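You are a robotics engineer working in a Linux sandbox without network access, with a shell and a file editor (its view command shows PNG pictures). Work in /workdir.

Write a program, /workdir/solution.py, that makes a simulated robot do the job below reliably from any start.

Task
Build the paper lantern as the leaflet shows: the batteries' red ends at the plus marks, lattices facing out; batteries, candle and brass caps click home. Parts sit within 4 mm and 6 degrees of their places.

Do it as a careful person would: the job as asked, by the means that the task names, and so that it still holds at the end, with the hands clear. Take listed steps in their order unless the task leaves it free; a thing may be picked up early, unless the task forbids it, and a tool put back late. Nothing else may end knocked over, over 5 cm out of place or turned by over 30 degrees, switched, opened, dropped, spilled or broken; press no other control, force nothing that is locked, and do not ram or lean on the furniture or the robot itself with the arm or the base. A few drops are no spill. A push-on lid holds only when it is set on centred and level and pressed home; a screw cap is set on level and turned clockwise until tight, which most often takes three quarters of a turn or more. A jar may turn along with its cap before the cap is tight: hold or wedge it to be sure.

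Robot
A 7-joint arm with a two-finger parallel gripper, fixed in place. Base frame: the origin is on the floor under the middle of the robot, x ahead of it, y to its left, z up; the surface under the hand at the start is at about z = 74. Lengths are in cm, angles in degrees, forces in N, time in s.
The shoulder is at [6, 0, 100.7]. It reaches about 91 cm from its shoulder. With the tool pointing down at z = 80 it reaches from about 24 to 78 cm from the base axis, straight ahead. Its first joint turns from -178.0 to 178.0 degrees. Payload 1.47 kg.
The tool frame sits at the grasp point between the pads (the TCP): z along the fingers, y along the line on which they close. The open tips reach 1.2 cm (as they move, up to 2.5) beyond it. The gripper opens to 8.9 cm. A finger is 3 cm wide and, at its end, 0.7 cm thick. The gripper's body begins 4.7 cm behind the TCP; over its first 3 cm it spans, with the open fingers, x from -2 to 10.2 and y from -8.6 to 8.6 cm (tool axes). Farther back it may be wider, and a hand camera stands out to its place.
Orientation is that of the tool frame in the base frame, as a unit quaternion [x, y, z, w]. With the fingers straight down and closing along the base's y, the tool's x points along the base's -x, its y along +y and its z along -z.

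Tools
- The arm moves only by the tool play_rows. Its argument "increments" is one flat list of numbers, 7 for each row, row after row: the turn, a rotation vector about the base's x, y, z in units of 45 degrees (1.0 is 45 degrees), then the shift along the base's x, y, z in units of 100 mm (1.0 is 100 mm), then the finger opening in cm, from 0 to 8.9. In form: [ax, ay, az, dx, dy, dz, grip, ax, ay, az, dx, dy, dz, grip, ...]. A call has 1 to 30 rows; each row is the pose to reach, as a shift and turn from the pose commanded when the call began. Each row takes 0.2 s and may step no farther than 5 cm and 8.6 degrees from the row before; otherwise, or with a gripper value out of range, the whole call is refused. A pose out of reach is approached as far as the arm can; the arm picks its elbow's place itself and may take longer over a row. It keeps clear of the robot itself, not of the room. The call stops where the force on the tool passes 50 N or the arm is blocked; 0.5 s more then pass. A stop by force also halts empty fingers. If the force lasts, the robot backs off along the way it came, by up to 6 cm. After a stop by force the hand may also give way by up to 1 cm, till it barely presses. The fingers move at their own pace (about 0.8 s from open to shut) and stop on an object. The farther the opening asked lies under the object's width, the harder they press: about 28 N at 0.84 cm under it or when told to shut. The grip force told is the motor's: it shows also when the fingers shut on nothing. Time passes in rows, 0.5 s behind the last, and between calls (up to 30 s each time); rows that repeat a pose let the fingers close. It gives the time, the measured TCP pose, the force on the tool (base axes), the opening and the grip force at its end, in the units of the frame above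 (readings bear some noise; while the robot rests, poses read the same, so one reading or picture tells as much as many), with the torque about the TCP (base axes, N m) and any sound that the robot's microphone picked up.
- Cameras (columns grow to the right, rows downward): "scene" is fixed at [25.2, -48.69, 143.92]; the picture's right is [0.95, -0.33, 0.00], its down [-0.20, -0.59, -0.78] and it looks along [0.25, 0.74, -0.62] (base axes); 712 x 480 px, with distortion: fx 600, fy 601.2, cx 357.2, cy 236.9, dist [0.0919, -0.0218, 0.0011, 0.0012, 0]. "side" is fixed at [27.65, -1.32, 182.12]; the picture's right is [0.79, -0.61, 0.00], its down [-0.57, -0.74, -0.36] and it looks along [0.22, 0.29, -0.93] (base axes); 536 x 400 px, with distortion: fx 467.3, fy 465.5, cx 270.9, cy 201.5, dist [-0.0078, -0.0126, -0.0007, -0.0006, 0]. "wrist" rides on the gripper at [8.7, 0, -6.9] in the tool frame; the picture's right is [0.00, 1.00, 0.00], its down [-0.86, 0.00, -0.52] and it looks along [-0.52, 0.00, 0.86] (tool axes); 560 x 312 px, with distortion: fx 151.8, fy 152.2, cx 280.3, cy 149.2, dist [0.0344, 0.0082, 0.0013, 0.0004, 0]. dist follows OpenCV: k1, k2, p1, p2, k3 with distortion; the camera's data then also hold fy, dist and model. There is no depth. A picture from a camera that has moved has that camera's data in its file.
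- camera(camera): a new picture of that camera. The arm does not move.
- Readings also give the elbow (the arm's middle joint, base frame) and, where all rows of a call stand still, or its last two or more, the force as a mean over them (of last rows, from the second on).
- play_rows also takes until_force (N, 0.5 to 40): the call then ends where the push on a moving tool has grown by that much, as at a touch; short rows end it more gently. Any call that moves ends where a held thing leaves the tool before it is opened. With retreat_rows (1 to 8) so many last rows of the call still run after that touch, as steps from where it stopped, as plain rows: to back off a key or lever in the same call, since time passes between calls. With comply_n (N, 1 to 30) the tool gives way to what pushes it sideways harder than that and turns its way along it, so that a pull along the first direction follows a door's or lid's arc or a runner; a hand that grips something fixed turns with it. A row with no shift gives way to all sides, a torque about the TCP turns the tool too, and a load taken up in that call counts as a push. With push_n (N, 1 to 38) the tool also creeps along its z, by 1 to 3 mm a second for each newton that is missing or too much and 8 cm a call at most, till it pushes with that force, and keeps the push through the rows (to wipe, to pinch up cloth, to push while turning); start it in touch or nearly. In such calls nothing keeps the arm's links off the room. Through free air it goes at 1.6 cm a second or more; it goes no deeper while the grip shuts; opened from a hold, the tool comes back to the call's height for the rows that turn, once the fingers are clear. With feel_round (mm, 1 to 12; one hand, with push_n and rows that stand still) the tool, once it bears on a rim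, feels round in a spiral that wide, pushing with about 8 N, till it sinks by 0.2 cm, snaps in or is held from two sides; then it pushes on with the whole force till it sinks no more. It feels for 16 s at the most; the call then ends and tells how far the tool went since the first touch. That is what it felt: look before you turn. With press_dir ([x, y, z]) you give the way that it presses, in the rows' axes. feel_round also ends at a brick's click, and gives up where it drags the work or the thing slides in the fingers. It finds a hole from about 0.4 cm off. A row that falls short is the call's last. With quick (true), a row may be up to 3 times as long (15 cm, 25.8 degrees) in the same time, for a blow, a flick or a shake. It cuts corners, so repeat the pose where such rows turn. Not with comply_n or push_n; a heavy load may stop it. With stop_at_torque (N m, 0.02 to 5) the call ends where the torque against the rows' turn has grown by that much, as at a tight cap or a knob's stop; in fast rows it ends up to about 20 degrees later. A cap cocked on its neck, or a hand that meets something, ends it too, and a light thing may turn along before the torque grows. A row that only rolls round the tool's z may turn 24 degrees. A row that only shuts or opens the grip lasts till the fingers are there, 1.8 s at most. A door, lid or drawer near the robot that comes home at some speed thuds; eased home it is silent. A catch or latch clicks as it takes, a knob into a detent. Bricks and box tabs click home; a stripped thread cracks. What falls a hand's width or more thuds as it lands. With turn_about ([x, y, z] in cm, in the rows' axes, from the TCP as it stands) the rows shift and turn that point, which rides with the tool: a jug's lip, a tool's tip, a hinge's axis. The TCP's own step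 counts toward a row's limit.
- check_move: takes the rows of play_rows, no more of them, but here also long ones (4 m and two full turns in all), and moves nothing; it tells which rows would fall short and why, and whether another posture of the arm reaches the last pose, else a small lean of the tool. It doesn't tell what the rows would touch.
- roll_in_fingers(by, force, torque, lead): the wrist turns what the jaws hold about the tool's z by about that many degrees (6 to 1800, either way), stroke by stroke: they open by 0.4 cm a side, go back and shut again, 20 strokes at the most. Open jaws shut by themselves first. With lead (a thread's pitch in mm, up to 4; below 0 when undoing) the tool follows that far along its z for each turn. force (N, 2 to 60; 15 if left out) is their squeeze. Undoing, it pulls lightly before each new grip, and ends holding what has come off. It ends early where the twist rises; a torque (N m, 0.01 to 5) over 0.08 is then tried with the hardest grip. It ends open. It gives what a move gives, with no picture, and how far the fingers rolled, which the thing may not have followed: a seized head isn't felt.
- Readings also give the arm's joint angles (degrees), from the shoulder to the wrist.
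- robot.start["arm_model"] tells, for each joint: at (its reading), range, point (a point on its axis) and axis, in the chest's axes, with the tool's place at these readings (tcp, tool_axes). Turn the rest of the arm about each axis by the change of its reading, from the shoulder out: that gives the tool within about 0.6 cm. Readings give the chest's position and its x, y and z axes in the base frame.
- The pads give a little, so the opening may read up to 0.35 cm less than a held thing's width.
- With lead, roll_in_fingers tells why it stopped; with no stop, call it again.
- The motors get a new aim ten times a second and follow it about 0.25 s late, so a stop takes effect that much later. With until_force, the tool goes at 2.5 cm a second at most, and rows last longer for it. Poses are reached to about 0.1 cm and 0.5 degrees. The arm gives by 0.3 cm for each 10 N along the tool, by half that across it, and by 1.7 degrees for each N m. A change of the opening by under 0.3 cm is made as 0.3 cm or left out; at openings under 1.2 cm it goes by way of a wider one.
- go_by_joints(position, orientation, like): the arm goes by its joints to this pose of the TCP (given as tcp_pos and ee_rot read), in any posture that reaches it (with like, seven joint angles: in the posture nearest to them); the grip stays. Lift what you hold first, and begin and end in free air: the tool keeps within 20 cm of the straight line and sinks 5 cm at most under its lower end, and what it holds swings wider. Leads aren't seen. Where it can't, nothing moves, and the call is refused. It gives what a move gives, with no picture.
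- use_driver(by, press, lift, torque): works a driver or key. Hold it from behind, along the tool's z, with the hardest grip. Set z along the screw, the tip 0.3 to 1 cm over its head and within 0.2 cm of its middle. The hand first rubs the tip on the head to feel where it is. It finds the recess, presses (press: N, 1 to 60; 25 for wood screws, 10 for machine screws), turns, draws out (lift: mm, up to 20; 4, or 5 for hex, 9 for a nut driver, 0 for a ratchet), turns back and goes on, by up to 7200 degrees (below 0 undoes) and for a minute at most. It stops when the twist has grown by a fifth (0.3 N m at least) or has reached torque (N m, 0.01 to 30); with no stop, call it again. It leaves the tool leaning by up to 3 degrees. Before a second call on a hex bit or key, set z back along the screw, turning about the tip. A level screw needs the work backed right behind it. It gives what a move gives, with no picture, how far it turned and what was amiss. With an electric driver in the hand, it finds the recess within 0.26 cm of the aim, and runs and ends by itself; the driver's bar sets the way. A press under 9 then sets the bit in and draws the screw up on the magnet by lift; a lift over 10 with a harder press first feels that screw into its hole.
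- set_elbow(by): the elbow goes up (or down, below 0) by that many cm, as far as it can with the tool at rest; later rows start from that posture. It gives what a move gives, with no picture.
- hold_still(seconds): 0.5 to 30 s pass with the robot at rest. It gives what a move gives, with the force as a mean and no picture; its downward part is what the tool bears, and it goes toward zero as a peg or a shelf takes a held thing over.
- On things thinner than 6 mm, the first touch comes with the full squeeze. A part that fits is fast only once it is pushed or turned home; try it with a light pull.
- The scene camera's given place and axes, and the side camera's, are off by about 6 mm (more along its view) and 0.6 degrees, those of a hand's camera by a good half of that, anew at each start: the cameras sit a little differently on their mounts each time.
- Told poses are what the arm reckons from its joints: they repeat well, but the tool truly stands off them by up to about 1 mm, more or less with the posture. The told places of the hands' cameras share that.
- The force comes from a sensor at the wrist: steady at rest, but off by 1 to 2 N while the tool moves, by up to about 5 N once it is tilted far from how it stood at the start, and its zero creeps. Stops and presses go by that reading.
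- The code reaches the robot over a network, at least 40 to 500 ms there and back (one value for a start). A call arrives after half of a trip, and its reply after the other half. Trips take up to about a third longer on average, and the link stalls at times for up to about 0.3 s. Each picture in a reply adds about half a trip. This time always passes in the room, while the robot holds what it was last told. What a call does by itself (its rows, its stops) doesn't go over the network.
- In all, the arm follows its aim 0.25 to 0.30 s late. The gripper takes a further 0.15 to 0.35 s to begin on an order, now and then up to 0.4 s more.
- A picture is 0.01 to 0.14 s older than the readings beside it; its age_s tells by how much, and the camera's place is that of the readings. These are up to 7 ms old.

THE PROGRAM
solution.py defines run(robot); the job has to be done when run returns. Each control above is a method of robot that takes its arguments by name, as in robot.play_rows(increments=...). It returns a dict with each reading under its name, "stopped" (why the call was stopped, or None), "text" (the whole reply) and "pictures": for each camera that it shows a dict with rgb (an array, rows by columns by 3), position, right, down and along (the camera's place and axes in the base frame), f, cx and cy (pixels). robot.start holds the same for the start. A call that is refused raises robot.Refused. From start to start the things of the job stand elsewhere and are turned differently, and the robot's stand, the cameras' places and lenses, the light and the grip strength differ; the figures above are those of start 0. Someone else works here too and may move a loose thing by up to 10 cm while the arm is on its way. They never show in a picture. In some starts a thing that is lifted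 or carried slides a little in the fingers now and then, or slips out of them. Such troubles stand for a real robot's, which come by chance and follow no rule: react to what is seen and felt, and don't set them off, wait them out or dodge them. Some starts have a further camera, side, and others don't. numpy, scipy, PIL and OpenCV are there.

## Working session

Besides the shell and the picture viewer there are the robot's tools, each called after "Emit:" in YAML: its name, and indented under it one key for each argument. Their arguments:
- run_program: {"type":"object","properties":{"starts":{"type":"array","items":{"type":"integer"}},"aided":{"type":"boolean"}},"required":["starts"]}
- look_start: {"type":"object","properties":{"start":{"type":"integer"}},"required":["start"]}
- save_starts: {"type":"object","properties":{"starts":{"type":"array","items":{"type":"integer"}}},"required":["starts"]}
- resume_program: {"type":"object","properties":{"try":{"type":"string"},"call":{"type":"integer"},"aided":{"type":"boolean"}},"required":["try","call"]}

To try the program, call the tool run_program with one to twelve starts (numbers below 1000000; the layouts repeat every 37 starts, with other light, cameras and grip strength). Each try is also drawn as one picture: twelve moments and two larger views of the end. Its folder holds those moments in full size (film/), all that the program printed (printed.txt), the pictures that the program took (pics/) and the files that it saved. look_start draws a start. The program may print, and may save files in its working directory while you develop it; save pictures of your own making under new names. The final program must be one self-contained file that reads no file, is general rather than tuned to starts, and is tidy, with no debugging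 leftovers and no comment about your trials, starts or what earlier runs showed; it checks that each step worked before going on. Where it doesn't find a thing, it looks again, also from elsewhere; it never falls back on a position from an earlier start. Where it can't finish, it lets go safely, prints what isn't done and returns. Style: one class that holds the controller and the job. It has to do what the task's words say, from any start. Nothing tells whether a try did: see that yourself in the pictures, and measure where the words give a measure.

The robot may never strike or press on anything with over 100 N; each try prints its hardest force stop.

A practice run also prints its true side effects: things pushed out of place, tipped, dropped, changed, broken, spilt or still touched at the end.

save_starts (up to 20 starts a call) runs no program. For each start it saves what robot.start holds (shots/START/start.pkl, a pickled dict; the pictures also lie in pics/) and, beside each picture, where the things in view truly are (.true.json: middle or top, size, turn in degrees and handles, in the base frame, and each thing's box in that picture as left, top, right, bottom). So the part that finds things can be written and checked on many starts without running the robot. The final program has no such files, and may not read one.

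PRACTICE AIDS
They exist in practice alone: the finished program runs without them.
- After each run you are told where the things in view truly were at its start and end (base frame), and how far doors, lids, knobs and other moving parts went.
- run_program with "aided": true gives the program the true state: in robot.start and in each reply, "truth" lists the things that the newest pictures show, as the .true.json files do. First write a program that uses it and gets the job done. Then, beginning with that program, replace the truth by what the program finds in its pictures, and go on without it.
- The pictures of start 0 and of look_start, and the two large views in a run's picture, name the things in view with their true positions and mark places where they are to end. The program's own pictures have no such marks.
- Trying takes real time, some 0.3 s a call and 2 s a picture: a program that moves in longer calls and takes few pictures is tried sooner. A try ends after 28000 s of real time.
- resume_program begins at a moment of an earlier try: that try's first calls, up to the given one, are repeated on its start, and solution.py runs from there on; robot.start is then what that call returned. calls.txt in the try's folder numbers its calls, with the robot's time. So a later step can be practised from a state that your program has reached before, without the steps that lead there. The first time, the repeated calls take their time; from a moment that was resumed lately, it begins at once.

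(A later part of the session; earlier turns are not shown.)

```bash
cd /workdir && cat src/a_geom.py src/b_model.py
```

```text
"""Builds the paper lantern.

Lengths are in cm, angles in degrees and forces in N. A pose is a 4 x 4 matrix.
Every part has a model made of convex solids. The models are fitted to the edges
in the pictures, and they keep the hand clear of everything that has been seen.
"""
import itertools
import re
from types import SimpleNamespace

import cv2
import numpy as np
from scipy.spatial import ConvexHull, cKDTree
from scipy.spatial.transform import Rotation

X, Y, Z = np.eye(3)


# ---------------------------------------------------------------- poses

def unit(v):
    v = np.asarray(v, float)
    return v / np.maximum(np.linalg.norm(v, axis=-1, keepdims=True), 1e-12)


def pose(rotation=None, place=(0, 0, 0)):
    T = np.eye(4)
    if rotation is not None:
        T[:3, :3] = rotation
    T[:3, 3] = place
    return T


def shift(x=0.0, y=0.0, z=0.0):
    return pose(None, (x, y, z))


def turn(axis, angle):
    return pose(Rotation.from_rotvec(unit(axis) * np.radians(angle)).as_matrix())


def moved(T, by):
    return shift(*by) @ T


def nudge(v):
    """The pose given by a shift and a rotation vector in degrees."""
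    return pose(Rotation.from_rotvec(np.radians(v[3:])).as_matrix(), v[:3])


def inverse(T):
    return pose(T[:3, :3].T, -T[:3, :3].T @ T[:3, 3])


def apply(T, points):
    return np.asarray(points, float) @ T[:3, :3].T + T[:3, 3]


def rotation_between(A, B):
    """The rotation vector, in degrees and base axes, that leads from A to B."""
    return np.degrees(Rotation.from_matrix(B[:3, :3] @ A[:3, :3].T).as_rotvec())


def apart(A, B):
    """The distance and the angle between two poses."""
    return np.linalg.norm(A[:3, 3] - B[:3, 3]), np.linalg.norm(rotation_between(A, B))


def blend(A, B, share):
    T = nudge(np.r_[0, 0, 0, share * rotation_between(A, B)]) @ A
    T[:3, 3] = A[:3, 3] + share * (B[:3, 3] - A[:3, 3])
    return T


def bearing(v):
    return np.degrees(np.arctan2(v[1], v[0]))


def angle_between(a, b):
    return np.degrees(np.arccos(np.clip(unit(a) @ unit(b), -1, 1)))


def wrap(angle):
    return (angle + 180) % 360 - 180


def flat(x, y, z, yaw):
    return shift(x, y, z) @ turn(Z, yaw)


def hand_pose(place, heading, pitch=0.0):
    """Fingers down with the camera towards the heading; pitch swings the fingers that way."""
    return flat(*place, heading) @ turn(X, 180) @ turn(Y, pitch)


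# ---------------------------------------------------------------- shapes

def along_edge(a, b, spacing):
    count = max(1, round(np.linalg.norm(b - a) / spacing))
    return a + (np.arange(count)[:, None] + 0.5) / count * (b - a)


def solid(corners):
    """A convex solid: its planes, its edges with the normals on either side, and points on them."""
    corners = np.unique(np.round(np.asarray(corners, float), 6), axis=0)
    hull = ConvexHull(corners)
    edges = []
    for face, others in enumerate(hull.neighbors):
        for k, other in enumerate(others):
            n1, n2 = hull.equations[face, :3], hull.equations[other, :3]
            if other > face and n1 @ n2 < 0.99999:
                edges.append((*corners[np.delete(hull.simplices[face], k)], n1, n2))
    _, distinct = np.unique(np.round(hull.equations, 3) + 0.0, axis=0, return_index=True)
    middle = (corners.min(0) + corners.max(0)) / 2
    corners = corners[hull.vertices]
    return SimpleNamespace(corners=corners, planes=hull.equations[distinct], edges=edges, middle=middle,
                           radius=np.linalg.norm(corners - middle, axis=1).max(),
                           skin=np.vstack([corners] + [along_edge(a, b, 0.5) for a, b, _, _ in edges]))


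def block(xs, ys, zs):
    """A box; a single number stands for that much to either side."""
    spans = [(-s, s) if np.isscalar(s) else s for s in (xs, ys, zs)]
    return solid(list(itertools.product(*spans)))


def ring(radius, z, count=24):
    a = np.arange(count) * 2 * np.pi / count
    return np.c_[radius * np.cos(a), radius * np.sin(a), np.full(count, z)]


def lathe(profile, count=24):
    """A round solid about z, from pairs of radius and height."""
    return solid(np.vstack([ring(r, z, count) for r, z in profile]))


def placed(T, body):
    return SimpleNamespace(planes=body.planes @ inverse(T), middle=apply(T, body.middle), radius=body.radius)


def loop(points, normal):
    """A closed line drawn on a face."""
    points = np.asarray(points, float)
    return [(a, b, normal, normal) for a, b in zip(points, np.roll(points, -1, 0))]


def band(radius, z):
    """A line drawn round a cylinder."""
    points = ring(radius, z)
    return [(a, b, normal, normal) for a, b in zip(points, np.roll(points, -1, 0)) for normal in [unit((a + b) * (1, 1, 0))]]


def square(x, y, z, half):
    return [(x - half, y - half, z), (x + half, y - half, z), (x + half, y + half, z), (x - half, y + half, z)]


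def depth_in(body, points):
    """How far points lie inside a solid; below zero outside."""
    return -(points @ body.planes[:, :3].T + body.planes[:, 3]).max(-1)


def shape(name, solids, marks=(), plain=(), spacing=0.3, middle=None, **traits):
    """A model, with points spread along the edges that its solids leave in the open.

    marks are further edges; plain solids take up room but have no edges worth looking for.
    """
    rows = []
    for owner, edges in [(body, body.edges) for body in solids] + [(None, marks)]:
        for a, b, n1, n2 in edges:
            points = along_edge(a, b, spacing)
            free = np.ones(len(points), bool)
            for body in solids:
                if owner is not None and body is not owner:
                    for n, m in ((n1, n2), (n2, n1)):
                        free &= depth_in(body, points + 0.01 * (n - unit(m - (m @ n) * n))) < 0
            sharp = owner is None or n1 @ n2 < 0.7
            rows += [np.r_[p, (b - a) / len(points), n1, n2, sharp] for p in points[free]]
    rows = np.array(rows)
    solids = [*solids, *plain]
    corners = np.vstack([body.corners for body in solids])
    middle = (corners.min(0) + corners.max(0)) / 2 if middle is None else np.array(middle, float)
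    return SimpleNamespace(name=name, solids=solids, corners=corners, middle=middle,
                           radius=np.linalg.norm(corners - middle, axis=1).max(),
                           points=rows[:, :3], steps=rows[:, 3:6], n1=rows[:, 6:9], n2=rows[:, 9:12],
                           sharp=rows[:, 12] > 0, **traits)


def joined(base, parts):
    """A model with the edges and solids of further ones, given as (model, pose), added to it."""
    whole, parts = SimpleNamespace(**vars(base)), [(base, np.eye(4)), *parts]
    whole.solids = [placed(T, body) for model, T in parts for body in model.solids]
    whole.points = np.vstack([apply(T, model.points) for model, T in parts])
    whole.sharp = np.concatenate([model.sharp for model, _ in parts])
    for name in ("steps", "n1", "n2"):
        setattr(whole, name, np.vstack([getattr(model, name) @ T[:3, :3].T for model, T in parts]))
    whole.radius = np.linalg.norm(whole.points - base.middle, axis=1).max()
    return whole


def blocked(solids, eye, points, grow=0.0):
    """Which points the solids hide from the eye; all in the solids' frame."""
    rays = points - eye
    lengths = np.linalg.norm(rays, axis=1)
    rays = rays / lengths[:, None]
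    hidden = np.zeros(len(points), bool)
    for body in solids:
        to = body.middle - eye
        near = np.flatnonzero((to @ to - (rays @ to) ** 2 < (body.radius + 2 * abs(grow)) ** 2) & ~hidden)
        if len(near):
            rate = rays[near] @ body.planes[:, :3].T
            rate[np.abs(rate) < 1e-9] = 1e-9
            t = (grow - body.planes[:, :3] @ eye - body.planes[:, 3]) / rate
            enter = np.where(rate < 0, t, 0).max(1)
            leave = np.minimum(np.where(rate > 0, t, np.inf).min(1), lengths[near])
            hidden[near] = enter < leave
    return hidden


# ---------------------------------------------------------------- the hand

CAMERA_PLACE = np.array([8.7, 0, -6.9])
SIGHT = unit([-0.38, 0, 0.92])
WIDEST = 8.9
HAND_BODY = [
    solid([(sx * x, sy * y, z) for x, y, z in ((2.0, 4.8, -4.6), (2.3, 5.2, -5.5), (3.7, 5.0, -13))
           for sx in (-1, 1) for sy in (-1, 1)]),
    lathe([(5.0, -13), (5.0, -30)], 10),
    block((-5.5, -3), 2.2, (-13, -8.4))]
HAND_CAMERA = [
    solid([(x, y, z) for x, z in ((7.3, -7.6), (10.1, -5.9), (11.6, -8.5), (8.8, -10.2)) for y in (-1.6, 1.6)]),
    solid([(x, y, z) for x, z in ((8, -8.4), (9, -10), (3, -13.8), (3, -12)) for y in (-0.7, 0.7)])]
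FINGER_CACHE = {}


def tip_reach(opening):
    """How far the finger tips stand beyond the TCP."""
    return np.sqrt(5.5 ** 2 - ((opening - 1.8) / 2) ** 2) - 3


def hand_solids(opening):
    """Fingers, links and body in the tool frame."""
    opening = round(opening * 20) / 20
    if opening not in FINGER_CACHE:
        y, z = opening / 2, tip_reach(opening)
        elbow_y, elbow_z = np.interp(opening, (0, 3.2, 6, 8.9), (5.1, 6.6, 7.7, 8.6)), z - 7.5
        outlines = [(1.5, [(y, z), (y + 0.7, z), (y + 0.7, z - 5), (y, z - 5)]),
                    (1.0, [(y + 0.7, z - 1.5), (y + 1.3, z - 1.5), (y + 1.3, z - 5), (y + 0.7, z - 5)]),
                    (1.6, [(y + 0.1, z - 5), (y + 1.6, z - 4.3), (elbow_y, elbow_z + 0.6),
                           (elbow_y, elbow_z - 0.8), (3, -9.5)])]
        FINGER_CACHE[opening] = [solid([(x, side * y, z) for y, z in outline for x in (-half, half)])
                                 for half, outline in outlines for side in (-1, 1)] + HAND_BODY
    return FINGER_CACHE[opening]


# ---------------------------------------------------------------- the parts
#
# Traits of a model:
#   colours: (material, points) that tell it from other things and from itself turned round
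#   plan:    (material, x span, y span, weight), how it looks from above at the height plan_z
#   lies:    the ways in which it rests on the ground under that plan
#   twins:   the turns about its z that leave it the same

ROUND = 24
TABLE = 74.0
MAT_TOP = TABLE + 0.8
CORNERS = [(6, 6), (-6, 6), (-6, -6), (6, -6)]


def spots(xs, ys, zs):
    return np.array(list(itertools.product(xs, ys, zs)), float)


def framed(material, x, y, rim):
    """The plan of a rectangle of some material with none of it round about."""
    return [(material, (-x, x), (-y, y), 1)] + [
        (material, *spans, -0.25) for side in (-1, 1)
        for spans in ((sorted((side * (x + rim), side * (x + 2 * rim))), (-y, y)),
                      ((-x, x), sorted((side * (y + rim), side * (y + 2 * rim)))))]


def turned(lies, step):
    return [turn(Z, yaw) @ T for T in lies for yaw in range(0, 360, step)]


def mat_shape(name, holders, colours):
    """The origin lies in the top face; the holders are towards +y."""
    return shape(name, [block(14.4, 16.4, (-0.8, 0))], plain=holders, spacing=1.0, colours=colours,
                 plan=framed("pale", 14, 16, 1.2), plan_z=0.8, lies=turned([shift(z=0.8)], 90), twins=1)


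def post_mat_shape():
    holders = [block((x - 1.3, x + 1.3), (4.9, 7.5), (0, 2)) for x in POST_ROW]
    cradles = [block((7.4, 12.6), (y - 0.4, y + 0.4), (0, 0.4)) for y in (-8.5, -13.5)]
    clips = [block((x - 0.3, x + 0.3), (y + side - 0.15, y + side + 0.15), (0, 1.15))
             for x in (8.1, 11.9) for y in (-8.5, -13.5) for side in (-0.88, 0.88)]
    return mat_shape("mat of the posts", holders + cradles + clips, [("timber", spots(POST_ROW, [6.2], [4, 7, 10]))])


def panel_mat_shape():
    racks = [block((x - 6.2, x + 6.2), (y - 0.9, y + 0.9), (0, 1.4)) for x in (-7.2, 7.2) for y in (0.5, 7.5)]
    return mat_shape("mat of the panels", racks, [("pink", spots([4.5, 7.2, 9.9], [0.5, 7.5], [4, 8]))])


def leaflet_shape():
    """The origin lies in the lower edge; the board leans back towards +y."""
    board = solid([(x, y + back, z) for x in (-20.5, 20.5) for y, z in ((0, 0), (14.5, 25.1)) for back in (0, 0.3)])
    plan = [("grey", (-20, 20), (0.3, 6), 1), ("table", (-20, 20), (0.3, 6), -0.5), ("grey", (-20, 20), (-3, -0.5), -0.6),
            ("grey", (-24, -21.5), (-1, 0.5), -0.2), ("grey", (21.5, 24), (-1, 0.5), -0.2)]
    return shape("leaflet", [board], spacing=1.5, colours=[("grey", spots(range(-18, 19, 6), [0.4], [0.7]))],
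                 plan=plan, plan_z=0, lies=[np.eye(4)], twins=1,
                 room=[solid([(x, y, z) for x in (-23, 23) for y, z in ((-2, 0), (13, 27), (19, 27), (19, 0))])])


def plinth_shape():
    """The origin lies in the top face; the plus marks are towards +x."""
    solids = [block(8, 8, (-2.8, 0)), lathe([(2.0, 0), (2.0, 0.7)])]
    marks = [edge for x, y in CORNERS for edge in loop(square(x, y, 0, 0.625), Z)] + loop(ring(1.6, 0.7), Z)
    for y in (-3.4, 3.4):
        solids.append(block(2.6, (y - 0.4, y + 0.4), (0, 0.4)))
        solids += [block(sorted((side * 2.62, side * 2.9)), (y - 0.5, y + 0.5), (0, 1.15)) for side in (-1, 1)]
        solids += [block((x - 0.28, x + 0.28), sorted((y + side * 0.75, y + side * 1.01)), (0, 1.15))
                   for x in (-1.9, 1.9) for side in (-1, 1)]
    colours = [("wood", spots([-5, 5], [-1, 1], [0])), ("wood", spots([-2, 2], [-6, 6], [0])),
               ("pink", spots([3.3, 3.7], [-3.4, 3.4], [0.1]))]
    return shape("plinth", solids, marks, colours=colours, plan=framed("wood", 7.5, 7.5, 1.5), plan_z=2.8,
                 lies=turned([shift(z=2.8)], 90), twins=1)


def post_shape():
    """The origin lies in the shoulder; the grooves face +x and +y."""
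    body, rim, floor = (0, 12), 0.375, 0.5
    tenon = solid(square(0, 0, 0, 0.58) + square(0, 0, -1.7, 0.58) + square(0, 0, -1.85, 0.43))
    solids = [block((-1, floor), (-1, floor), body), block((floor, 1), (-1, -rim), body),
              block((-1, -rim), (floor, 1), body), block((rim, 1), (rim, 1), body),
              lathe([(0.35, 12), (0.35, 13.9), (0.2, 14.4)], 12), tenon]
    lies = [shift(-5.1, 0, 1) @ turn(Y, 90) @ turn(Z, roll) for roll in range(0, 360, 90)]
    return shape("post", solids, middle=(0, 0, 5.1), plan=framed("wood", 6.5, 0.8, 0.7), plan_z=1.5, lies=turned(lies, 180),
                 colours=[("timber", spots([0], [0], [2, 4, 6, 8, 10])), ("brass", spots([0], [0], [13.2, 13.8]))],
                 twins=1)


def panel_shape(name, paper):
    """The origin lies in the lower edge; the lattice faces -y."""
    window = [(-4.45, 1), (4.45, 1), (4.45, 10.8), (-4.45, 10.8)]
    marks = [edge for side in (-1, 1) for edge in loop([(x, side * 0.3, z) for x, z in window], side * Y)]
    lies = [shift(z=0.3) @ turn(X, side) @ shift(z=-5.9) for side in (-90, 90)]
    plan = [(paper, (-4, 4), (-4.5, 4.5), 0.5), ("wood", (-5.4, 5.4), (5, 5.8), 0.25),
            ("wood", (-5.4, 5.4), (-5.8, -5), 0.25)]
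    return shape(name, [block(5.45, 0.3, (0, 11.8))], marks, plan=plan, plan_z=0.6, lies=turned(lies, 180),
                 colours=[("timber", spots([-4, -2, 0, 2, 4], [0], [11.4]))],
                 twins=1)


def rail_shape():
    """The origin is the middle; the notches face +z."""
    solids = [block(8.4, 1, (-0.6, 0)), block(4.95, 1, (0, 0.6)),
              block((-8.4, -7.05), 1, (0, 0.6)), block((7.05, 8.4), 1, (0, 0.6))]
    marks = [edge for x in (-6, 6) for z, normal in ((0, Z), (-0.6, -Z)) for edge in loop(square(x, 0, z, 0.43), normal)]
    lies = [shift(z=0.6 + 0.4 * abs(np.sin(np.radians(roll)))) @ turn(X, roll) for roll in range(0, 360, 30)]
    return shape("rail", solids, marks, colours=[("wood", spots([-7.7, -4, -2, 0, 2, 4, 7.7], [0], [0]))],
                 plan=framed("wood", 8, 0.7, 0.8), plan_z=1.2, lies=lies, twins=2)


def roof_shape():
    """The origin lies in the plug's lower face."""
    def outline(z):
        return [(a * p, b * q, z) for p, q in ((5.6, 4.0), (4.0, 5.6)) for a in (-1, 1) for b in (-1, 1)]
    solids = [solid(square(0, 0, 0, 4.7) + square(0, 0, 0.2, 4.9) + square(0, 0, 0.6, 4.9)),
              solid(outline(0.6) + outline(0.9) + square(0, 0, 2.2, 0.9)),
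              lathe([(0.88, 2.2), (0.88, 4.2), (0.5, 4.6)], 16)]
    return shape("roof", solids, plan=framed("dark", 5, 5, 1), plan_z=1,
                 lies=[np.eye(4)] + turned([shift(z=0.1) @ turn(X, 7)], 90),
                 colours=[("dark", spots([-3.5, 3.5], [-3.5, 3.5], [1.2])), ("brass", spots([0], [0], [3.2]))],
                 twins=4)


def battery_shape():
    """The origin is the middle; the red end is towards +z."""
    plan = [("red", (1.1, 2.2), (-0.4, 0.4), 0.6), ("dark", (-2.2, 0.5), (-0.4, 0.4), 0.4)]
    return shape("battery", [lathe([(0.68, -2.48), (0.68, 2.38)])], band(0.68, 0.95), spacing=0.2, middle=(0, 0, 0), plan=plan, plan_z=0.7,
                 colours=[("red", spots([0], [0], [1.5, 1.9])), ("dark", spots([0], [0], [-1.8, -0.8, 0]))],
                 lies=[shift(z=0.7 + abs(tilt) / 30) @ turn(Y, 90 + tilt) for tilt in (0, -14, 14)], twins=ROUND)


def candle_shape():
    """The origin lies in the base."""
    solids = [lathe([(1.5, 0), (1.5, 4.25)]), lathe([(0.3, 4.25), (0.44, 4.9), (0.3, 5.7), (0.1, 6.2)], 10)]
    return shape("candle", solids, middle=(0, 0, 2.1), plan=[("cream", (-1.6, 1.6), (-1.2, 1.2), 1)], plan_z=2,
                 colours=[("cream", spots([-0.7, 0.7], [-0.7, 0.7], [1, 2.5])), ("flame", spots([0], [0], [5.1, 5.5]))],
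                 lies=[np.eye(4)] + turned([shift(-2.1, 0, 1.5) @ turn(Y, 90)], 45), twins=ROUND)


def cap_shape():
    """The origin lies in the open end."""
    return shape("cap", [lathe([(0.82, 0), (0.82, 1.2), (0.65, 1.55), (0.3, 1.8)], 20)], spacing=0.15,
                 plan=[("brass", (-0.5, 0.5), (-0.5, 0.5), 1)], plan_z=0.85,
                 colours=[("brass", spots([-0.3, 0.3], [-0.3, 0.3], [0.5, 1.1]))],
                 lies=[np.eye(4)] + turned([shift(-0.85, 0, 0.82) @ turn(Y, 90)], 45), twins=ROUND)


POST_ROW = (-9.5, -3, 3.5, 10)
POST_MAT, PANEL_MAT, LEAFLET = post_mat_shape(), panel_mat_shape(), leaflet_shape()
PLINTH, POST, RAIL, ROOF = plinth_shape(), post_shape(), rail_shape(), roof_shape()
CREAM_PANEL, RED_PANEL = panel_shape("cream panel", "cream"), panel_shape("red panel", "red")
BATTERY, CANDLE, CAP = battery_shape(), candle_shape(), cap_shape()
RACKED = {
    "mat of the posts": [(POST, shift(x, 6.2, 2)) for x in POST_ROW],
    "mat of the panels": [(model, shift(x, y)) for model, x in ((CREAM_PANEL, -7.2), (RED_PANEL, 7.2))
                          for y in (0.5, 7.5)]}
STOCK = [(POST_MAT, 1), (PANEL_MAT, 1), (LEAFLET, 1), (PLINTH, 1), (ROOF, 1), (RAIL, 4), (CANDLE, 1), (BATTERY, 2),
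         (CAP, 4), (POST, 4), (CREAM_PANEL, 2), (RED_PANEL, 2)]


def leaflet_steps():
    """The seats, step by step as the leaflet shows them."""
    def sides(yaws, T):
        return [turn(Z, yaw) @ shift(y=-6) @ T for yaw in yaws]
    steps = [("batteries", BATTERY, [shift(0, y, 1.1) @ turn(Y, 90) for y in (-3.4, 3.4)], 0.75),
             ("candle", CANDLE, [np.eye(4)], 0.7),
             ("posts", POST, sides((0, 90, 180, 270), shift(x=-6)), 1.85),
             ("cream panels", CREAM_PANEL, sides((0, 180), np.eye(4)), 12),
             ("red panels", RED_PANEL, sides((90, 270), np.eye(4)), 12),
             ("lower rails", RAIL, sides((0, 180), shift(z=12.6)), 2.4),
             ("upper rails", RAIL, sides((90, 270), shift(z=12.6) @ turn(X, 180)), 1.8),
             ("brass caps", CAP, [shift(x, y, 13.2) for x, y in CORNERS], 1.2),
             ("roof", ROOF, [shift(z=12.6)], 0.6)]
    return [(name, [SimpleNamespace(key=(name, k), model=model, pose=T, entry=entry, part=None, tries=0)
                    for k, T in enumerate(poses)]) for name, model, poses, entry in steps]


def way(axes, width, anchor, depth, contacts, least, cost=0.0):
    """A way to take a part: the fingers close along one of the axes (any across z if there are none).

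    The anchor is best held that deep behind the tips; at least so many contacts must lie on the pads.
    A way with a cost only serves to move the part to where it can be taken better.
    """
    return SimpleNamespace(axes=axes, width=width, anchor=np.array(anchor, float), depth=depth,
                           contacts=contacts, least=least, cost=cost)


def on_axis(low, high):
    return spots([0], [0], np.arange(low, high + 0.01, 0.1))


TOP_FRAME = way([Y], 0.6, (0, 0, 11.3), 2.5, spots(np.arange(-5, 5.1, 0.25), [0], [11, 11.5]), 14)
WAYS = {
    "battery": [way(None, 1.4, (0, 0, 0), 0.4, on_axis(-2.3, 2.3), 9),
                way([Z], 5, (0, 0, 0), 0.45, spots([-0.1, 0.1], [-0.1, 0.1], [0]), 4, 1.0)],
    "candle": [way(None, 3, (0, 0, 2.6), 1.0, on_axis(0.2, 4.1), 14)],
    "post": [way([X, Y], 2, (0, 0, 9.4), 1.4, on_axis(7, 11.8), 18)]
    + [way([X, Y], 2, (0, 0, z), 1.0, on_axis(0.2, 11.8), 18, 0.6) for z in (2, 5, 8)],
    "cream panel": [TOP_FRAME], "red panel": [TOP_FRAME],
    "rail": [way([Y], 2, (0, 0, 0), 0.35, spots(np.arange(-4.5, 4.6, 0.25), [0], [-0.4, 0, 0.4]), 9)]
    + [way([turn(X, roll)[:3, 1]], 2.25, (0, 0, 0), 0.5, spots(np.arange(-4.5, 4.6, 0.25), [0], [0]), 9, 1.0)
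       for roll in (-22, -11, 11, 22)],
    "cap": [way(None, 1.64, (0, 0, 0.7), 0.5, on_axis(0.1, 1.2), 7),
            way([Z], 1.8, (0, 0, 0.9), 0.55, spots([-0.15, 0.15], [-0.15, 0.15], [0.9]), 4, 1.5)],
    "roof": [way(None, 1.76, (0, 0, 3.4), 0.9, on_axis(2.4, 4.2), 11)]}
LIFT = {"post": 2.8}
RIGHTS_ITSELF = {"cap": 24, "candle": 10, "rail": 12, "battery": 16}
SIDES = {"battery": [True], "candle": [False, True], "cap": [False, True], "post": [True], "rail": [False], "roof": [False]}
PRESSING = {"battery": (0.7, 0), "candle": (4.25, 1.8), "cap": (1.8, 0)}
WORKING = {"batteries": (1, 1), "candle": (0, 0), "brass caps": (0, 0)}
```

```bash
cd /workdir && cat src/c_fit.py src/d_find.py
```

```text
# ---------------------------------------------------------------- pictures

def ramp(value, none, full):
    return np.clip((value - none) / (full - none), 0, 1)


def materials(rgb):
    """How much each pixel looks like each material, whatever the light and the camera's cast."""
    log = np.log(cv2.GaussianBlur(rgb, (0, 0), 0.7) + 8)
    red, yellow, light = log[..., 0] - log[..., 1], log[..., 1] - log[..., 2], log.mean(2)
    upper = np.s_[:len(rgb) * 55 // 100:2, ::2]
    bright, tint = light[upper] > np.percentile(light[upper], 90) - 0.6, (red + yellow)[upper]
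    grey, board = bright & (tint < 0.62), bright & (tint > 0.8)
    white = [np.clip(np.median(c[upper][grey]), usual - 0.05, usual + 0.05) if grey.sum() > 300 else usual
             for c, usual in ((red, 0.18), (yellow, 0.23))]
    red, yellow = red - white[0], yellow - white[1]
    light = light - np.median(light[upper][board if board.sum() > 300 else bright])
    tint, woody = red + yellow, red - 0.75 * yellow - 0.06 * light
    return dict(
        grey=ramp(tint, 0.38, 0.22) * ramp(light, -1.2, -0.8), pale=ramp(tint, 0.38, 0.22) * ramp(light, -0.4, -0.2),
        table=ramp(tint, 0.3, 0.4) * ramp(woody, 0.1, 0.06) * ramp(light, -0.6, -0.4),
        wood=ramp(woody, 0.05, 0.1) * ramp(woody, 0.5, 0.4) * ramp(red, 0.1, 0.2),
        timber=ramp(red, 0.1, 0.25) * ramp(light, 0.1, -0.2),
        red=ramp(red - yellow, 0.3, 0.5), pink=ramp(red - yellow, 0.22, 0.45),
        dark=ramp(tint, 0.15, 0) * ramp(light, 0, -0.2),
        brass=ramp(yellow - red, 0.2, 0.4), flame=ramp(yellow - red, 0.08, 0.2) * ramp(yellow, 0.15, 0.3),
        cream=ramp(yellow, 0.02, 0.06) * ramp(yellow, 0.26, 0.18) * ramp(red, 0.15, 0.09) * ramp(light, 0, 0.3))


def make_view(picture, tool, opening):
    """A picture of the hand's camera, with all that is needed to measure in it."""
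    axes = np.c_[picture["right"], picture["down"], picture["along"]]
    rgb = np.asarray(picture["rgb"])[..., :3].astype(np.float32)
    return SimpleNamespace(
        smooth=cv2.GaussianBlur(rgb, (0, 0), 0.5), tool=tool, opening=opening,
        materials={name: np.uint8(255 * share) for name, share in materials(rgb).items()},
        told=pose(Rotation.from_matrix(axes).as_matrix(), picture["position"]), fix=np.eye(4),
        focal=np.array([picture["f"], picture.get("fy", picture["f"])], float),
        centre=np.array([picture["cx"], picture["cy"]], float),
        dist=np.array(picture.get("dist", np.zeros(5)), float), size=np.array(rgb.shape[1::-1]))


def camera_of(view):
    return view.told @ view.fix


def to_pixels(view, local):
    """Pixels of points given in the camera's frame; points out of sight go far outside."""
    depth = np.maximum(local[..., 2], 1e-3)
    x, y = local[..., 0] / depth, local[..., 1] / depth
    k1, k2, p1, p2, k3 = view.dist
    r2 = x * x + y * y
    limit = 1.5 * ((view.size / 2 / view.focal) ** 2).sum()
    near = np.minimum(r2, limit)
    gain = 1 + near * (k1 + near * (k2 + near * k3))
    inside = r2 < limit
    u = x * gain + inside * (2 * p1 * x * y + p2 * (r2 + 2 * x * x))
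    v = y * gain + inside * (p1 * (r2 + 2 * y * y) + 2 * p2 * x * y)
    return np.clip(np.stack([u, v], -1) * view.focal + view.centre, -3000, 3000)


def project(view, points):
    return to_pixels(view, apply(inverse(camera_of(view)), points))


def in_frame(view, pixels, margin=2):
    return ((pixels > margin) & (pixels < view.size - 1 - margin)).all(-1)


def sample(image, pixels):
    grid = np.ascontiguousarray(pixels, np.float32)
    table = grid.reshape(-1, grid.shape[-2], 2)
    values = cv2.remap(image, table, None, cv2.INTER_LINEAR, borderMode=cv2.BORDER_REPLICATE)
    return values.reshape(grid.shape[:-1] + image.shape[2:])


def hidden_from(eye, points, screens):
    """Which points lie behind any of the screens, given as (solids, pose)."""
    hidden = np.zeros(len(points), bool)
    ends = points + 0.25 * unit(eye - points)
    for solids, T in screens:
        back = inverse(T)
        hidden |= blocked(solids, apply(back, eye), apply(back, ends), 0.06)
    return hidden


def screens_for(view, model, T, others):
    """The hand and those of the other things that may stand between the camera and a model."""
    eye = camera_of(view)[:3, 3]
    to = apply(T, model.middle) - eye
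    screens = [(hand_solids(view.opening), view.tool)]
    for other in others:
        at = apply(other.pose, other.model.middle) - eye
        share = np.clip(at @ to / (to @ to), 0, 1)
        if np.linalg.norm(at - share * to) < other.model.radius + model.radius:
            screens.append((other.model.solids, other.pose))
    return screens


def visible_edges(view, model, T, others=()):
    """The numbers of the model's edge points that the view should show."""
    camera = camera_of(view)[:3, 3]
    eye = apply(inverse(T), camera)
    look = unit(eye - model.points)
    f1, f2 = (look * model.n1).sum(1), (look * model.n2).sum(1)
    shown = np.flatnonzero((f1 * f2 < 0) | (model.sharp & (f1 > 0.08) & (f2 > 0.08)))
    shown = shown[in_frame(view, project(view, apply(T, model.points[shown])), 4)]
    if len(shown):
        shown = shown[~blocked(model.solids, eye, model.points[shown] + 0.05 * look[shown], -0.01)]
        shown = shown[~hidden_from(camera, apply(T, model.points[shown]), screens_for(view, model, T, others))]
    return shown


CONTRAST = np.array([[0.3, 0.5, 0.2], [0.9, -0.9, 0], [0.3, 0.4, -0.7]], np.float32).T


def edge_search(view, pixels, along, reach):
    """Offsets across each expected edge to the likeliest real edge, and that edge's strength."""
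    across = along[:, ::-1] * (1, -1)
    offsets = np.arange(-np.ceil(reach) - 1, np.ceil(reach) + 1.01, 0.5)
    line = pixels[:, None] + offsets[None, :, None] * across[:, None]
    profile = sum(sample(view.smooth, line + k * along[:, None]) for k in (-1, 0, 1)) / 3
    profile = 6 * profile / np.sqrt(profile.mean(1, keepdims=True) + 15) @ CONTRAST
    slope = np.linalg.norm(profile[:, 2:] - profile[:, :-2], axis=2)
    before, at, after = slope[:, :-2], slope[:, 1:-1], slope[:, 2:]
    offsets = offsets[2:-2]
    merit = ((at >= before) & (at > after)) * at / (at + 4) * np.exp(-0.5 * (offsets / (0.7 * reach)) ** 2)
    rows, best = np.arange(len(pixels)), merit.argmax(1)
    before, at, after = before[rows, best], at[rows, best], after[rows, best]
    fine = 0.25 * (before - after) / np.minimum(before - 2 * at + after, -1e-6)
    return offsets[best] + np.clip(fine, -0.25, 0.25), np.where(merit[rows, best] > 0, at, 0), across


def edge_terms(view, model, T, shown, pivot, reach):
    """Per edge point: its miss in pixels, its length, its clearness and how part and camera move it."""
    to_camera = inverse(camera_of(view))
    world = apply(T, model.points[shown])
    local = apply(to_camera, world)
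    around = to_pixels(view, local[:, None] + 0.01 * np.eye(4, 3))
    pixels, lens = around[:, 3], (around[:, :3] - around[:, 3:]) / 0.01
    step = np.einsum("nji,nj->ni", lens, model.steps[shown] @ (to_camera @ T)[:3, :3].T)
    miss, strength, across = edge_search(view, pixels, unit(step), reach)
    pull = np.einsum("ni,nji->nj", across, lens)
    own = pull @ (to_camera @ pivot)[:3, :3]
    slopes = np.c_[own, np.radians(np.cross(apply(inverse(pivot), world), own)),
                   -pull, -np.radians(np.cross(local, pull))]
    return miss, np.minimum(np.linalg.norm(step, axis=1), 5), strength ** 2 / (strength ** 2 + 9), slopes


def fit(model, T, views, spread, others=(), reaches=(6, 4, 3, 2, 1.5, 1.5), pivot=None, camera_spread=None):
    """Moves a model until its edges lie on those in the views.

    spread says how far the pose may be off along and about the axes of the pivot.
    With camera_spread, the correction of the views' common camera is found too.
    """
    free = 6 if camera_spread is None else 12
    prior = np.diag(1 / np.r_[spread, camera_spread if free == 12 else []] ** 2)
    pivot = T if pivot is None else pivot
    on_pivot, total, chosen = inverse(pivot) @ T, np.zeros(free), None
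    for count, reach in enumerate(reaches):
        if count % 3 == 0:
            chosen = [(view, shown) for view in views for shown in [visible_edges(view, model, T, others)] if len(shown)]
        if not chosen:
            return SimpleNamespace(model=model, pose=T, score=0.0, seen=0.0, error=np.asarray(spread, float))
        miss, length, clear, J = map(np.concatenate, zip(
            *(edge_terms(view, model, T, shown, pivot, reach) for view, shown in chosen)))
        J, change = J[:, :free], np.zeros(free)
        for _ in range(4):
            weight = length * clear / (1 + ((miss - J @ change) / (0.3 * reach)) ** 2) ** 2 / reach ** 2
            normal = J.T @ (weight[:, None] * J) + prior
            change = np.linalg.solve(normal, J.T @ (weight * miss) - prior @ total)
        total += change
        pivot = pivot @ nudge(change[:6])
        T = pivot @ on_pivot
        if free == 12:
            fix = views[0].fix @ nudge(change[6:])
            for view in views:
                view.fix = fix
    agree = clear * np.exp(-0.5 * ((miss - J @ change) / 0.6) ** 2)
    return SimpleNamespace(model=model, pose=T, score=(length * agree).sum() / length.sum(), seen=length.sum(),
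                           error=np.sqrt(np.diag(np.linalg.inv(normal)))[:6])


def colour_match(model, T, views, others=()):
    """How well the views show the model's colours at this pose, from 0 to 1."""
    points = apply(T, np.vstack([group for _, group in model.colours]))
    owner = np.repeat(np.arange(len(model.colours)), [len(group) for _, group in model.colours])
    total, weight = np.full(len(model.colours), 0.004), np.full(len(model.colours), 0.01)
    for view in views:
        eye, pixels = camera_of(view)[:3, 3], project(view, points)
        shown = in_frame(view, pixels) & ~hidden_from(eye, points, screens_for(view, model, T, others))
        trust = shown * (20 / np.linalg.norm(points - eye, axis=1)) ** 2
        for k, (material, _) in enumerate(model.colours):
            total[k] += trust[owner == k] @ sample(view.materials[material], pixels[owner == k]) / 255
            weight[k] += trust[owner == k].sum()
    return (total / weight).mean()


# ---------------------------------------------------------------- finding things

MAP_SCALE = 3
ROUGH, LOOSE, RESTING = (0.7, 0.7, 0.4, 10, 10, 15), (0.4, 0.4, 0.3, 5, 5, 6), (0.4, 0.4, 0.02, 0.4, 0.4, 6)
FLAT, IN_RACK = (2, 2, 0.05, 0.2, 0.2, 5), (0.3, 0.3, 0.04, 1.5, 1.5, 2)
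NUMBERS = itertools.count()


def thing(model, T, carrier=None):
    """Something on the table; one that sits in a carrier (a mat or the plinth) moves with it."""
    return SimpleNamespace(number=next(NUMBERS), model=model, pose=T, carrier=carrier,
                           lost=False, views=[], failures=0, moves=0)


def middle_of(item):
    return apply(item.pose, item.model.middle)


def is_mat(item):
    return item.model.name in RACKED


def twin_near(model, T, reference):
    """The pose among those that look the same which is nearest to the reference."""
    R = T[:3, :3].T @ reference[:3, :3]
    roll = np.degrees(np.arctan2(R[1, 0] - R[0, 1], R[0, 0] + R[1, 1]))
    step = 360 / model.twins
    return T @ turn(Z, roll if model.twins == ROUND else step * round(roll / step))


def misfit(model, A, B):
    """How far any corner of a model is from one pose to the other."""
    return np.linalg.norm(apply(twin_near(model, A, B), model.corners) - apply(B, model.corners), axis=1).max()


def is_large(model):
    return model.radius > 11


def on_table(model, T):
    """A large thing's pose, made level and put down on the table."""
    return flat(*T[:2, 3], TABLE - model.corners[:, 2].min(), bearing(T[:3, 0]))


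def overlap(a, b):
    """Whether two things take up the same room."""
    cores = [(apply(inverse(q.pose) @ p.pose, np.vstack([group for _, group in p.model.colours])), q)
             for p, q in ((a, b), (b, a))]
    return any(depth_in(body, points).max() > -0.1 for points, q in cores for body in q.model.solids)


def ground_height(points, things):
    """The height of the table, mat or plinth under each point."""
    points = np.atleast_2d(points)
    height = np.full(len(points), TABLE)
    for item in things:
        if is_mat(item) or item.model is PLINTH:
            local = apply(inverse(item.pose), np.c_[points[:, :2], np.full(len(points), item.pose[2, 3] - 0.4)])
            height = np.where(depth_in(item.model.solids[0], local) > 0, np.maximum(height, item.pose[2, 3]), height)
    return height


def uncovered(view, others):
    """A mask of the pixels that show neither the hand nor a known thing other than a mat."""
    mask = np.ones(view.smooth.shape[:2], np.uint8)
    screens = [(hand_solids(view.opening), view.tool)] + [(o.model.solids, o.pose) for o in others if not is_mat(o)]
    for solids, T in screens:
        to_camera = inverse(camera_of(view)) @ T
        for body in solids:
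            local = apply(to_camera, body.skin)
            local = local[local[:, 2] > 0.5]
            if len(local) > 2:
                cv2.fillConvexPoly(mask, cv2.convexHull(np.round(to_pixels(view, local)).astype(np.int32)), 0)
    return cv2.erode(mask, np.ones((3, 3))).astype(np.float32)


def map_points(centre, half, height):
    steps = np.arange(-half, half, 1 / MAP_SCALE)
    x, y = np.meshgrid(centre[0] + steps, centre[1] + steps)
    return np.dstack([x, y, np.broadcast_to(height, x.shape)])


def overhead(views, points, names, others):
    """Maps of some materials at a grid of points, drawn from all views that show them."""
    maps = {name: np.full(points.shape[:2], 0.002, np.float32) for name in names}
    weight = np.full(points.shape[:2], 0.01, np.float32)
    for view in views:
        local = apply(inverse(camera_of(view)), points).astype(np.float32)
        pixels = to_pixels(view, local)
        trust = in_frame(view, pixels) * sample(uncovered(view, others), pixels) * 900 / (local ** 2).sum(2)
        weight += trust
        for name in names:
            maps[name] += trust * sample(view.materials[name], pixels) / 255
    return {name: maps[name] / weight for name in names}


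def table_outline(views, centre, half):
    """The corners of the table top, as far as the views show it."""
    points = map_points(centre, half, TABLE)
    maps = overhead(views, points, ("table", "pale"), [])
    top = cv2.morphologyEx((maps["table"] + maps["pale"] > 0.6).astype(np.uint8), cv2.MORPH_OPEN, np.ones((4, 4)))
    count, labels, stats, _ = cv2.connectedComponentsWithStats(top)
    if count < 2:
        return None
    found = points[labels == 1 + stats[1:, cv2.CC_STAT_AREA].argmax()]
    return cv2.convexHull(found[:, :2].astype(np.float32))


def proposals(model, views, others, table, centre, half, count):
    """The places and turns on the table where the views look most like the model's plan."""
    points = map_points(centre, half, TABLE)
    ground = ground_height(points.reshape(-1, 3), others).reshape(points.shape[:2])
    points[..., 2] = (TABLE if is_large(model) else ground) + model.plan_z
    names = {material for material, *_ in model.plan}
    maps = overhead(views, points, names, [other for other in others if "wood" in names or other.model is not PLINTH])
    top = np.zeros(points.shape[:2], np.uint8)
    cv2.fillConvexPoly(top, np.round((table - points[0, 0, :2]) * MAP_SCALE).astype(np.int32), 1)
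    possible = cv2.dilate(top, np.ones((7, 7))) * ((ground == TABLE) | (not is_large(model)))
    maps = {name: values * possible for name, values in maps.items()}
    size = max(np.hypot(np.abs(xs).max(), np.abs(ys).max()) for _, xs, ys, _ in model.plan)
    steps = np.arange(-np.ceil(size * MAP_SCALE), np.ceil(size * MAP_SCALE) + 1) / MAP_SCALE
    grid = np.dstack(np.meshgrid(steps, steps, 0))
    best, best_yaw = np.full(top.shape, -1.0), np.zeros(top.shape)
    whole = 360 if model in (BATTERY, LEAFLET) else 180
    for yaw in np.linspace(0, whole, int(whole * min(size, 10) / 50) + 1, endpoint=False):
        x, y, _ = apply(turn(Z, -yaw), grid).transpose(2, 0, 1)
        kernels = dict.fromkeys(maps, 0)
        for material, xs, ys, weight in model.plan:
            inside = (x >= xs[0]) & (x <= xs[1]) & (y >= ys[0]) & (y <= ys[1])
            kernels[material] = kernels[material] + weight * inside / inside.sum()
        score = sum(cv2.filter2D(maps[name], -1, kernels[name], borderType=cv2.BORDER_CONSTANT) for name in maps)
        best_yaw[score > best] = yaw
        best = np.maximum(best, score)
    found = []
    while len(found) < count and best.max() > 0.3:
        at = np.unravel_index(best.argmax(), best.shape)
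        found.append(flat(*points[at][:2], points[at][2] - model.plan_z, best_yaw[at]))
        best[np.linalg.norm(points[..., :2] - points[at][:2], axis=2) < max(1.5, min(size / 2.5, 8))] = -1
    return found


def judged(result, views, others):
    """Adds to a fit how well its colours agree, and its worth as a whole."""
    result.views, result.colour = views, colour_match(result.model, result.pose, views, others)
    result.worth = result.score * (0.25 + 0.75 * result.colour)
    return result


def heights_above(points, others):
    """How far each point lies above the table or whatever else is under it."""
    under = np.full(len(points), TABLE)
    for body in [placed(other.pose, body) for other in others for body in other.model.solids]:
        if np.linalg.norm((points - body.middle)[:, :2], axis=1).min() < body.radius:
            up = np.where(np.abs(body.planes[:, 2]) < 1e-9, 1e-9, body.planes[:, 2])
            z = -(points[:, :2] @ body.planes[:, :2].T + body.planes[:, 3]) / up
            top, bottom = np.where(up > 0, z, np.inf).min(1), np.where(up < 0, z, -np.inf).max(1)
            under = np.where((top > bottom) & (top < points[:, 2] + 0.35), np.maximum(under, top), under)
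    return points[:, 2] - under


def settled(model, T, others):
    """The pose to which a thing sinks and tips if it is let go just there."""
    middle = apply(T, model.middle)
    points = apply(T, np.vstack([model.points, model.corners]))
    tips = spots(np.arange(-8, 8.1, 0.5), np.arange(-8, 8.1, 0.5), [0])
    drops = (heights_above(points, others) + np.radians(tips) @ np.cross(points - middle, Z).T).min(1)
    k = np.argmax(drops - 1e-3 * np.abs(tips).sum(1))
    return shift(*(middle - drops[k] * Z)) @ nudge(np.r_[0, 0, 0, tips[k]]) @ shift(*-middle) @ T


def agreement(model, T, view, others):
    """How well one view shows a model's edges at this very pose."""
    return fit(model, T, [view], [0.01] * 6, others, (1.5,)).score


def fit_level(model, T, views, spread, others, reaches=(4, 3, 2, 1.5)):
    """A judged fit; the spread is given for the base's axes through the model's middle."""
    return judged(fit(model, T, views, spread, others, reaches, shift(*apply(T, model.middle))), views, others)


def best_of(results):
    return max(results, key=lambda result: result.worth)


def locate(model, T, views, others):
    """Measures a loose thing: the fit is shaken out of false minima, then set on what carries it."""
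    best = fit_level(model, T, views, LOOSE, others)
    for _ in range(3):
        sight = unit(apply(best.pose, model.middle) - camera_of(views[-1])[:3, 3])
        rival = best_of(fit_level(model, moved(best.pose, by * axis), views, LOOSE, others)
                        for axis in (*best.pose[:3, :3].T, sight) for by in (-0.9, -0.45, 0.45, 0.9))
        best, gain = best_of([best, rival]), rival.worth - best.worth
        if gain < 0.03:
            break
    resting = best_of(fit_level(model, settled(model, moved(best.pose, -by * sight), others), views, RESTING, others)
                      for by in (0, 0.6))
    resting = fit_level(model, settled(model, resting.pose, others), views, RESTING, others)
    return resting if resting.worth > 0.88 * best.worth else best


def identify(model, plan, views, others):
    """The best fit among all the ways in which the model may rest under a plan's pose."""
    spread, reaches = (FLAT, (8, 6, 4, 3, 2)) if is_large(model) else (ROUGH, (5, 3, 2))
    tried = sorted((fit_level(model, plan @ lie, views, spread, others, reaches) for lie in model.lies), key=lambda r: -r.worth)
    best = best_of(fit_level(model, result.pose, views, spread, others, (3, 2, 1.5, 1.5)) for result in tried[:3])
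    return best if is_large(model) else locate(model, best.pose, views, others)


def search(model, views, others, table, centre, half, wanted):
    """Up to so many things of one model that the views show and that are not among the others."""
    found = []
    for plan in proposals(model, views, others, table, centre, half, wanted + 2):
        near = sorted(views, key=lambda view: -len(visible_edges(view, model, plan @ model.lies[0], others))
                      / np.linalg.norm(camera_of(view)[:3, 3] - plan[:3, 3]))[:3]
        found.append(identify(model, plan, near, others))
    chosen = []
    for result in sorted(found, key=lambda r: -r.worth):
        distinct = not any(overlap(result, other) for other in chosen + list(others) if other.model is model)
        near = np.linalg.norm(result.pose[:2, 3] - SHOULDER[:2]) < 85 or is_large(model)
        if distinct and near and result.score > 0.25 and result.seen > 20 and result.colour > 0.35 and len(chosen) < wanted:
            chosen.append(result)
    return chosen


def plan_under(item, others):
    """The pose of the plan that belongs to a resting thing."""
    middle = middle_of(item)
    lengthwise = item.pose[:3, 2 if item.model.twins == ROUND or item.model is POST else 0]
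    return flat(*middle[:2], ground_height(middle, others)[0], bearing(lengthwise))
```

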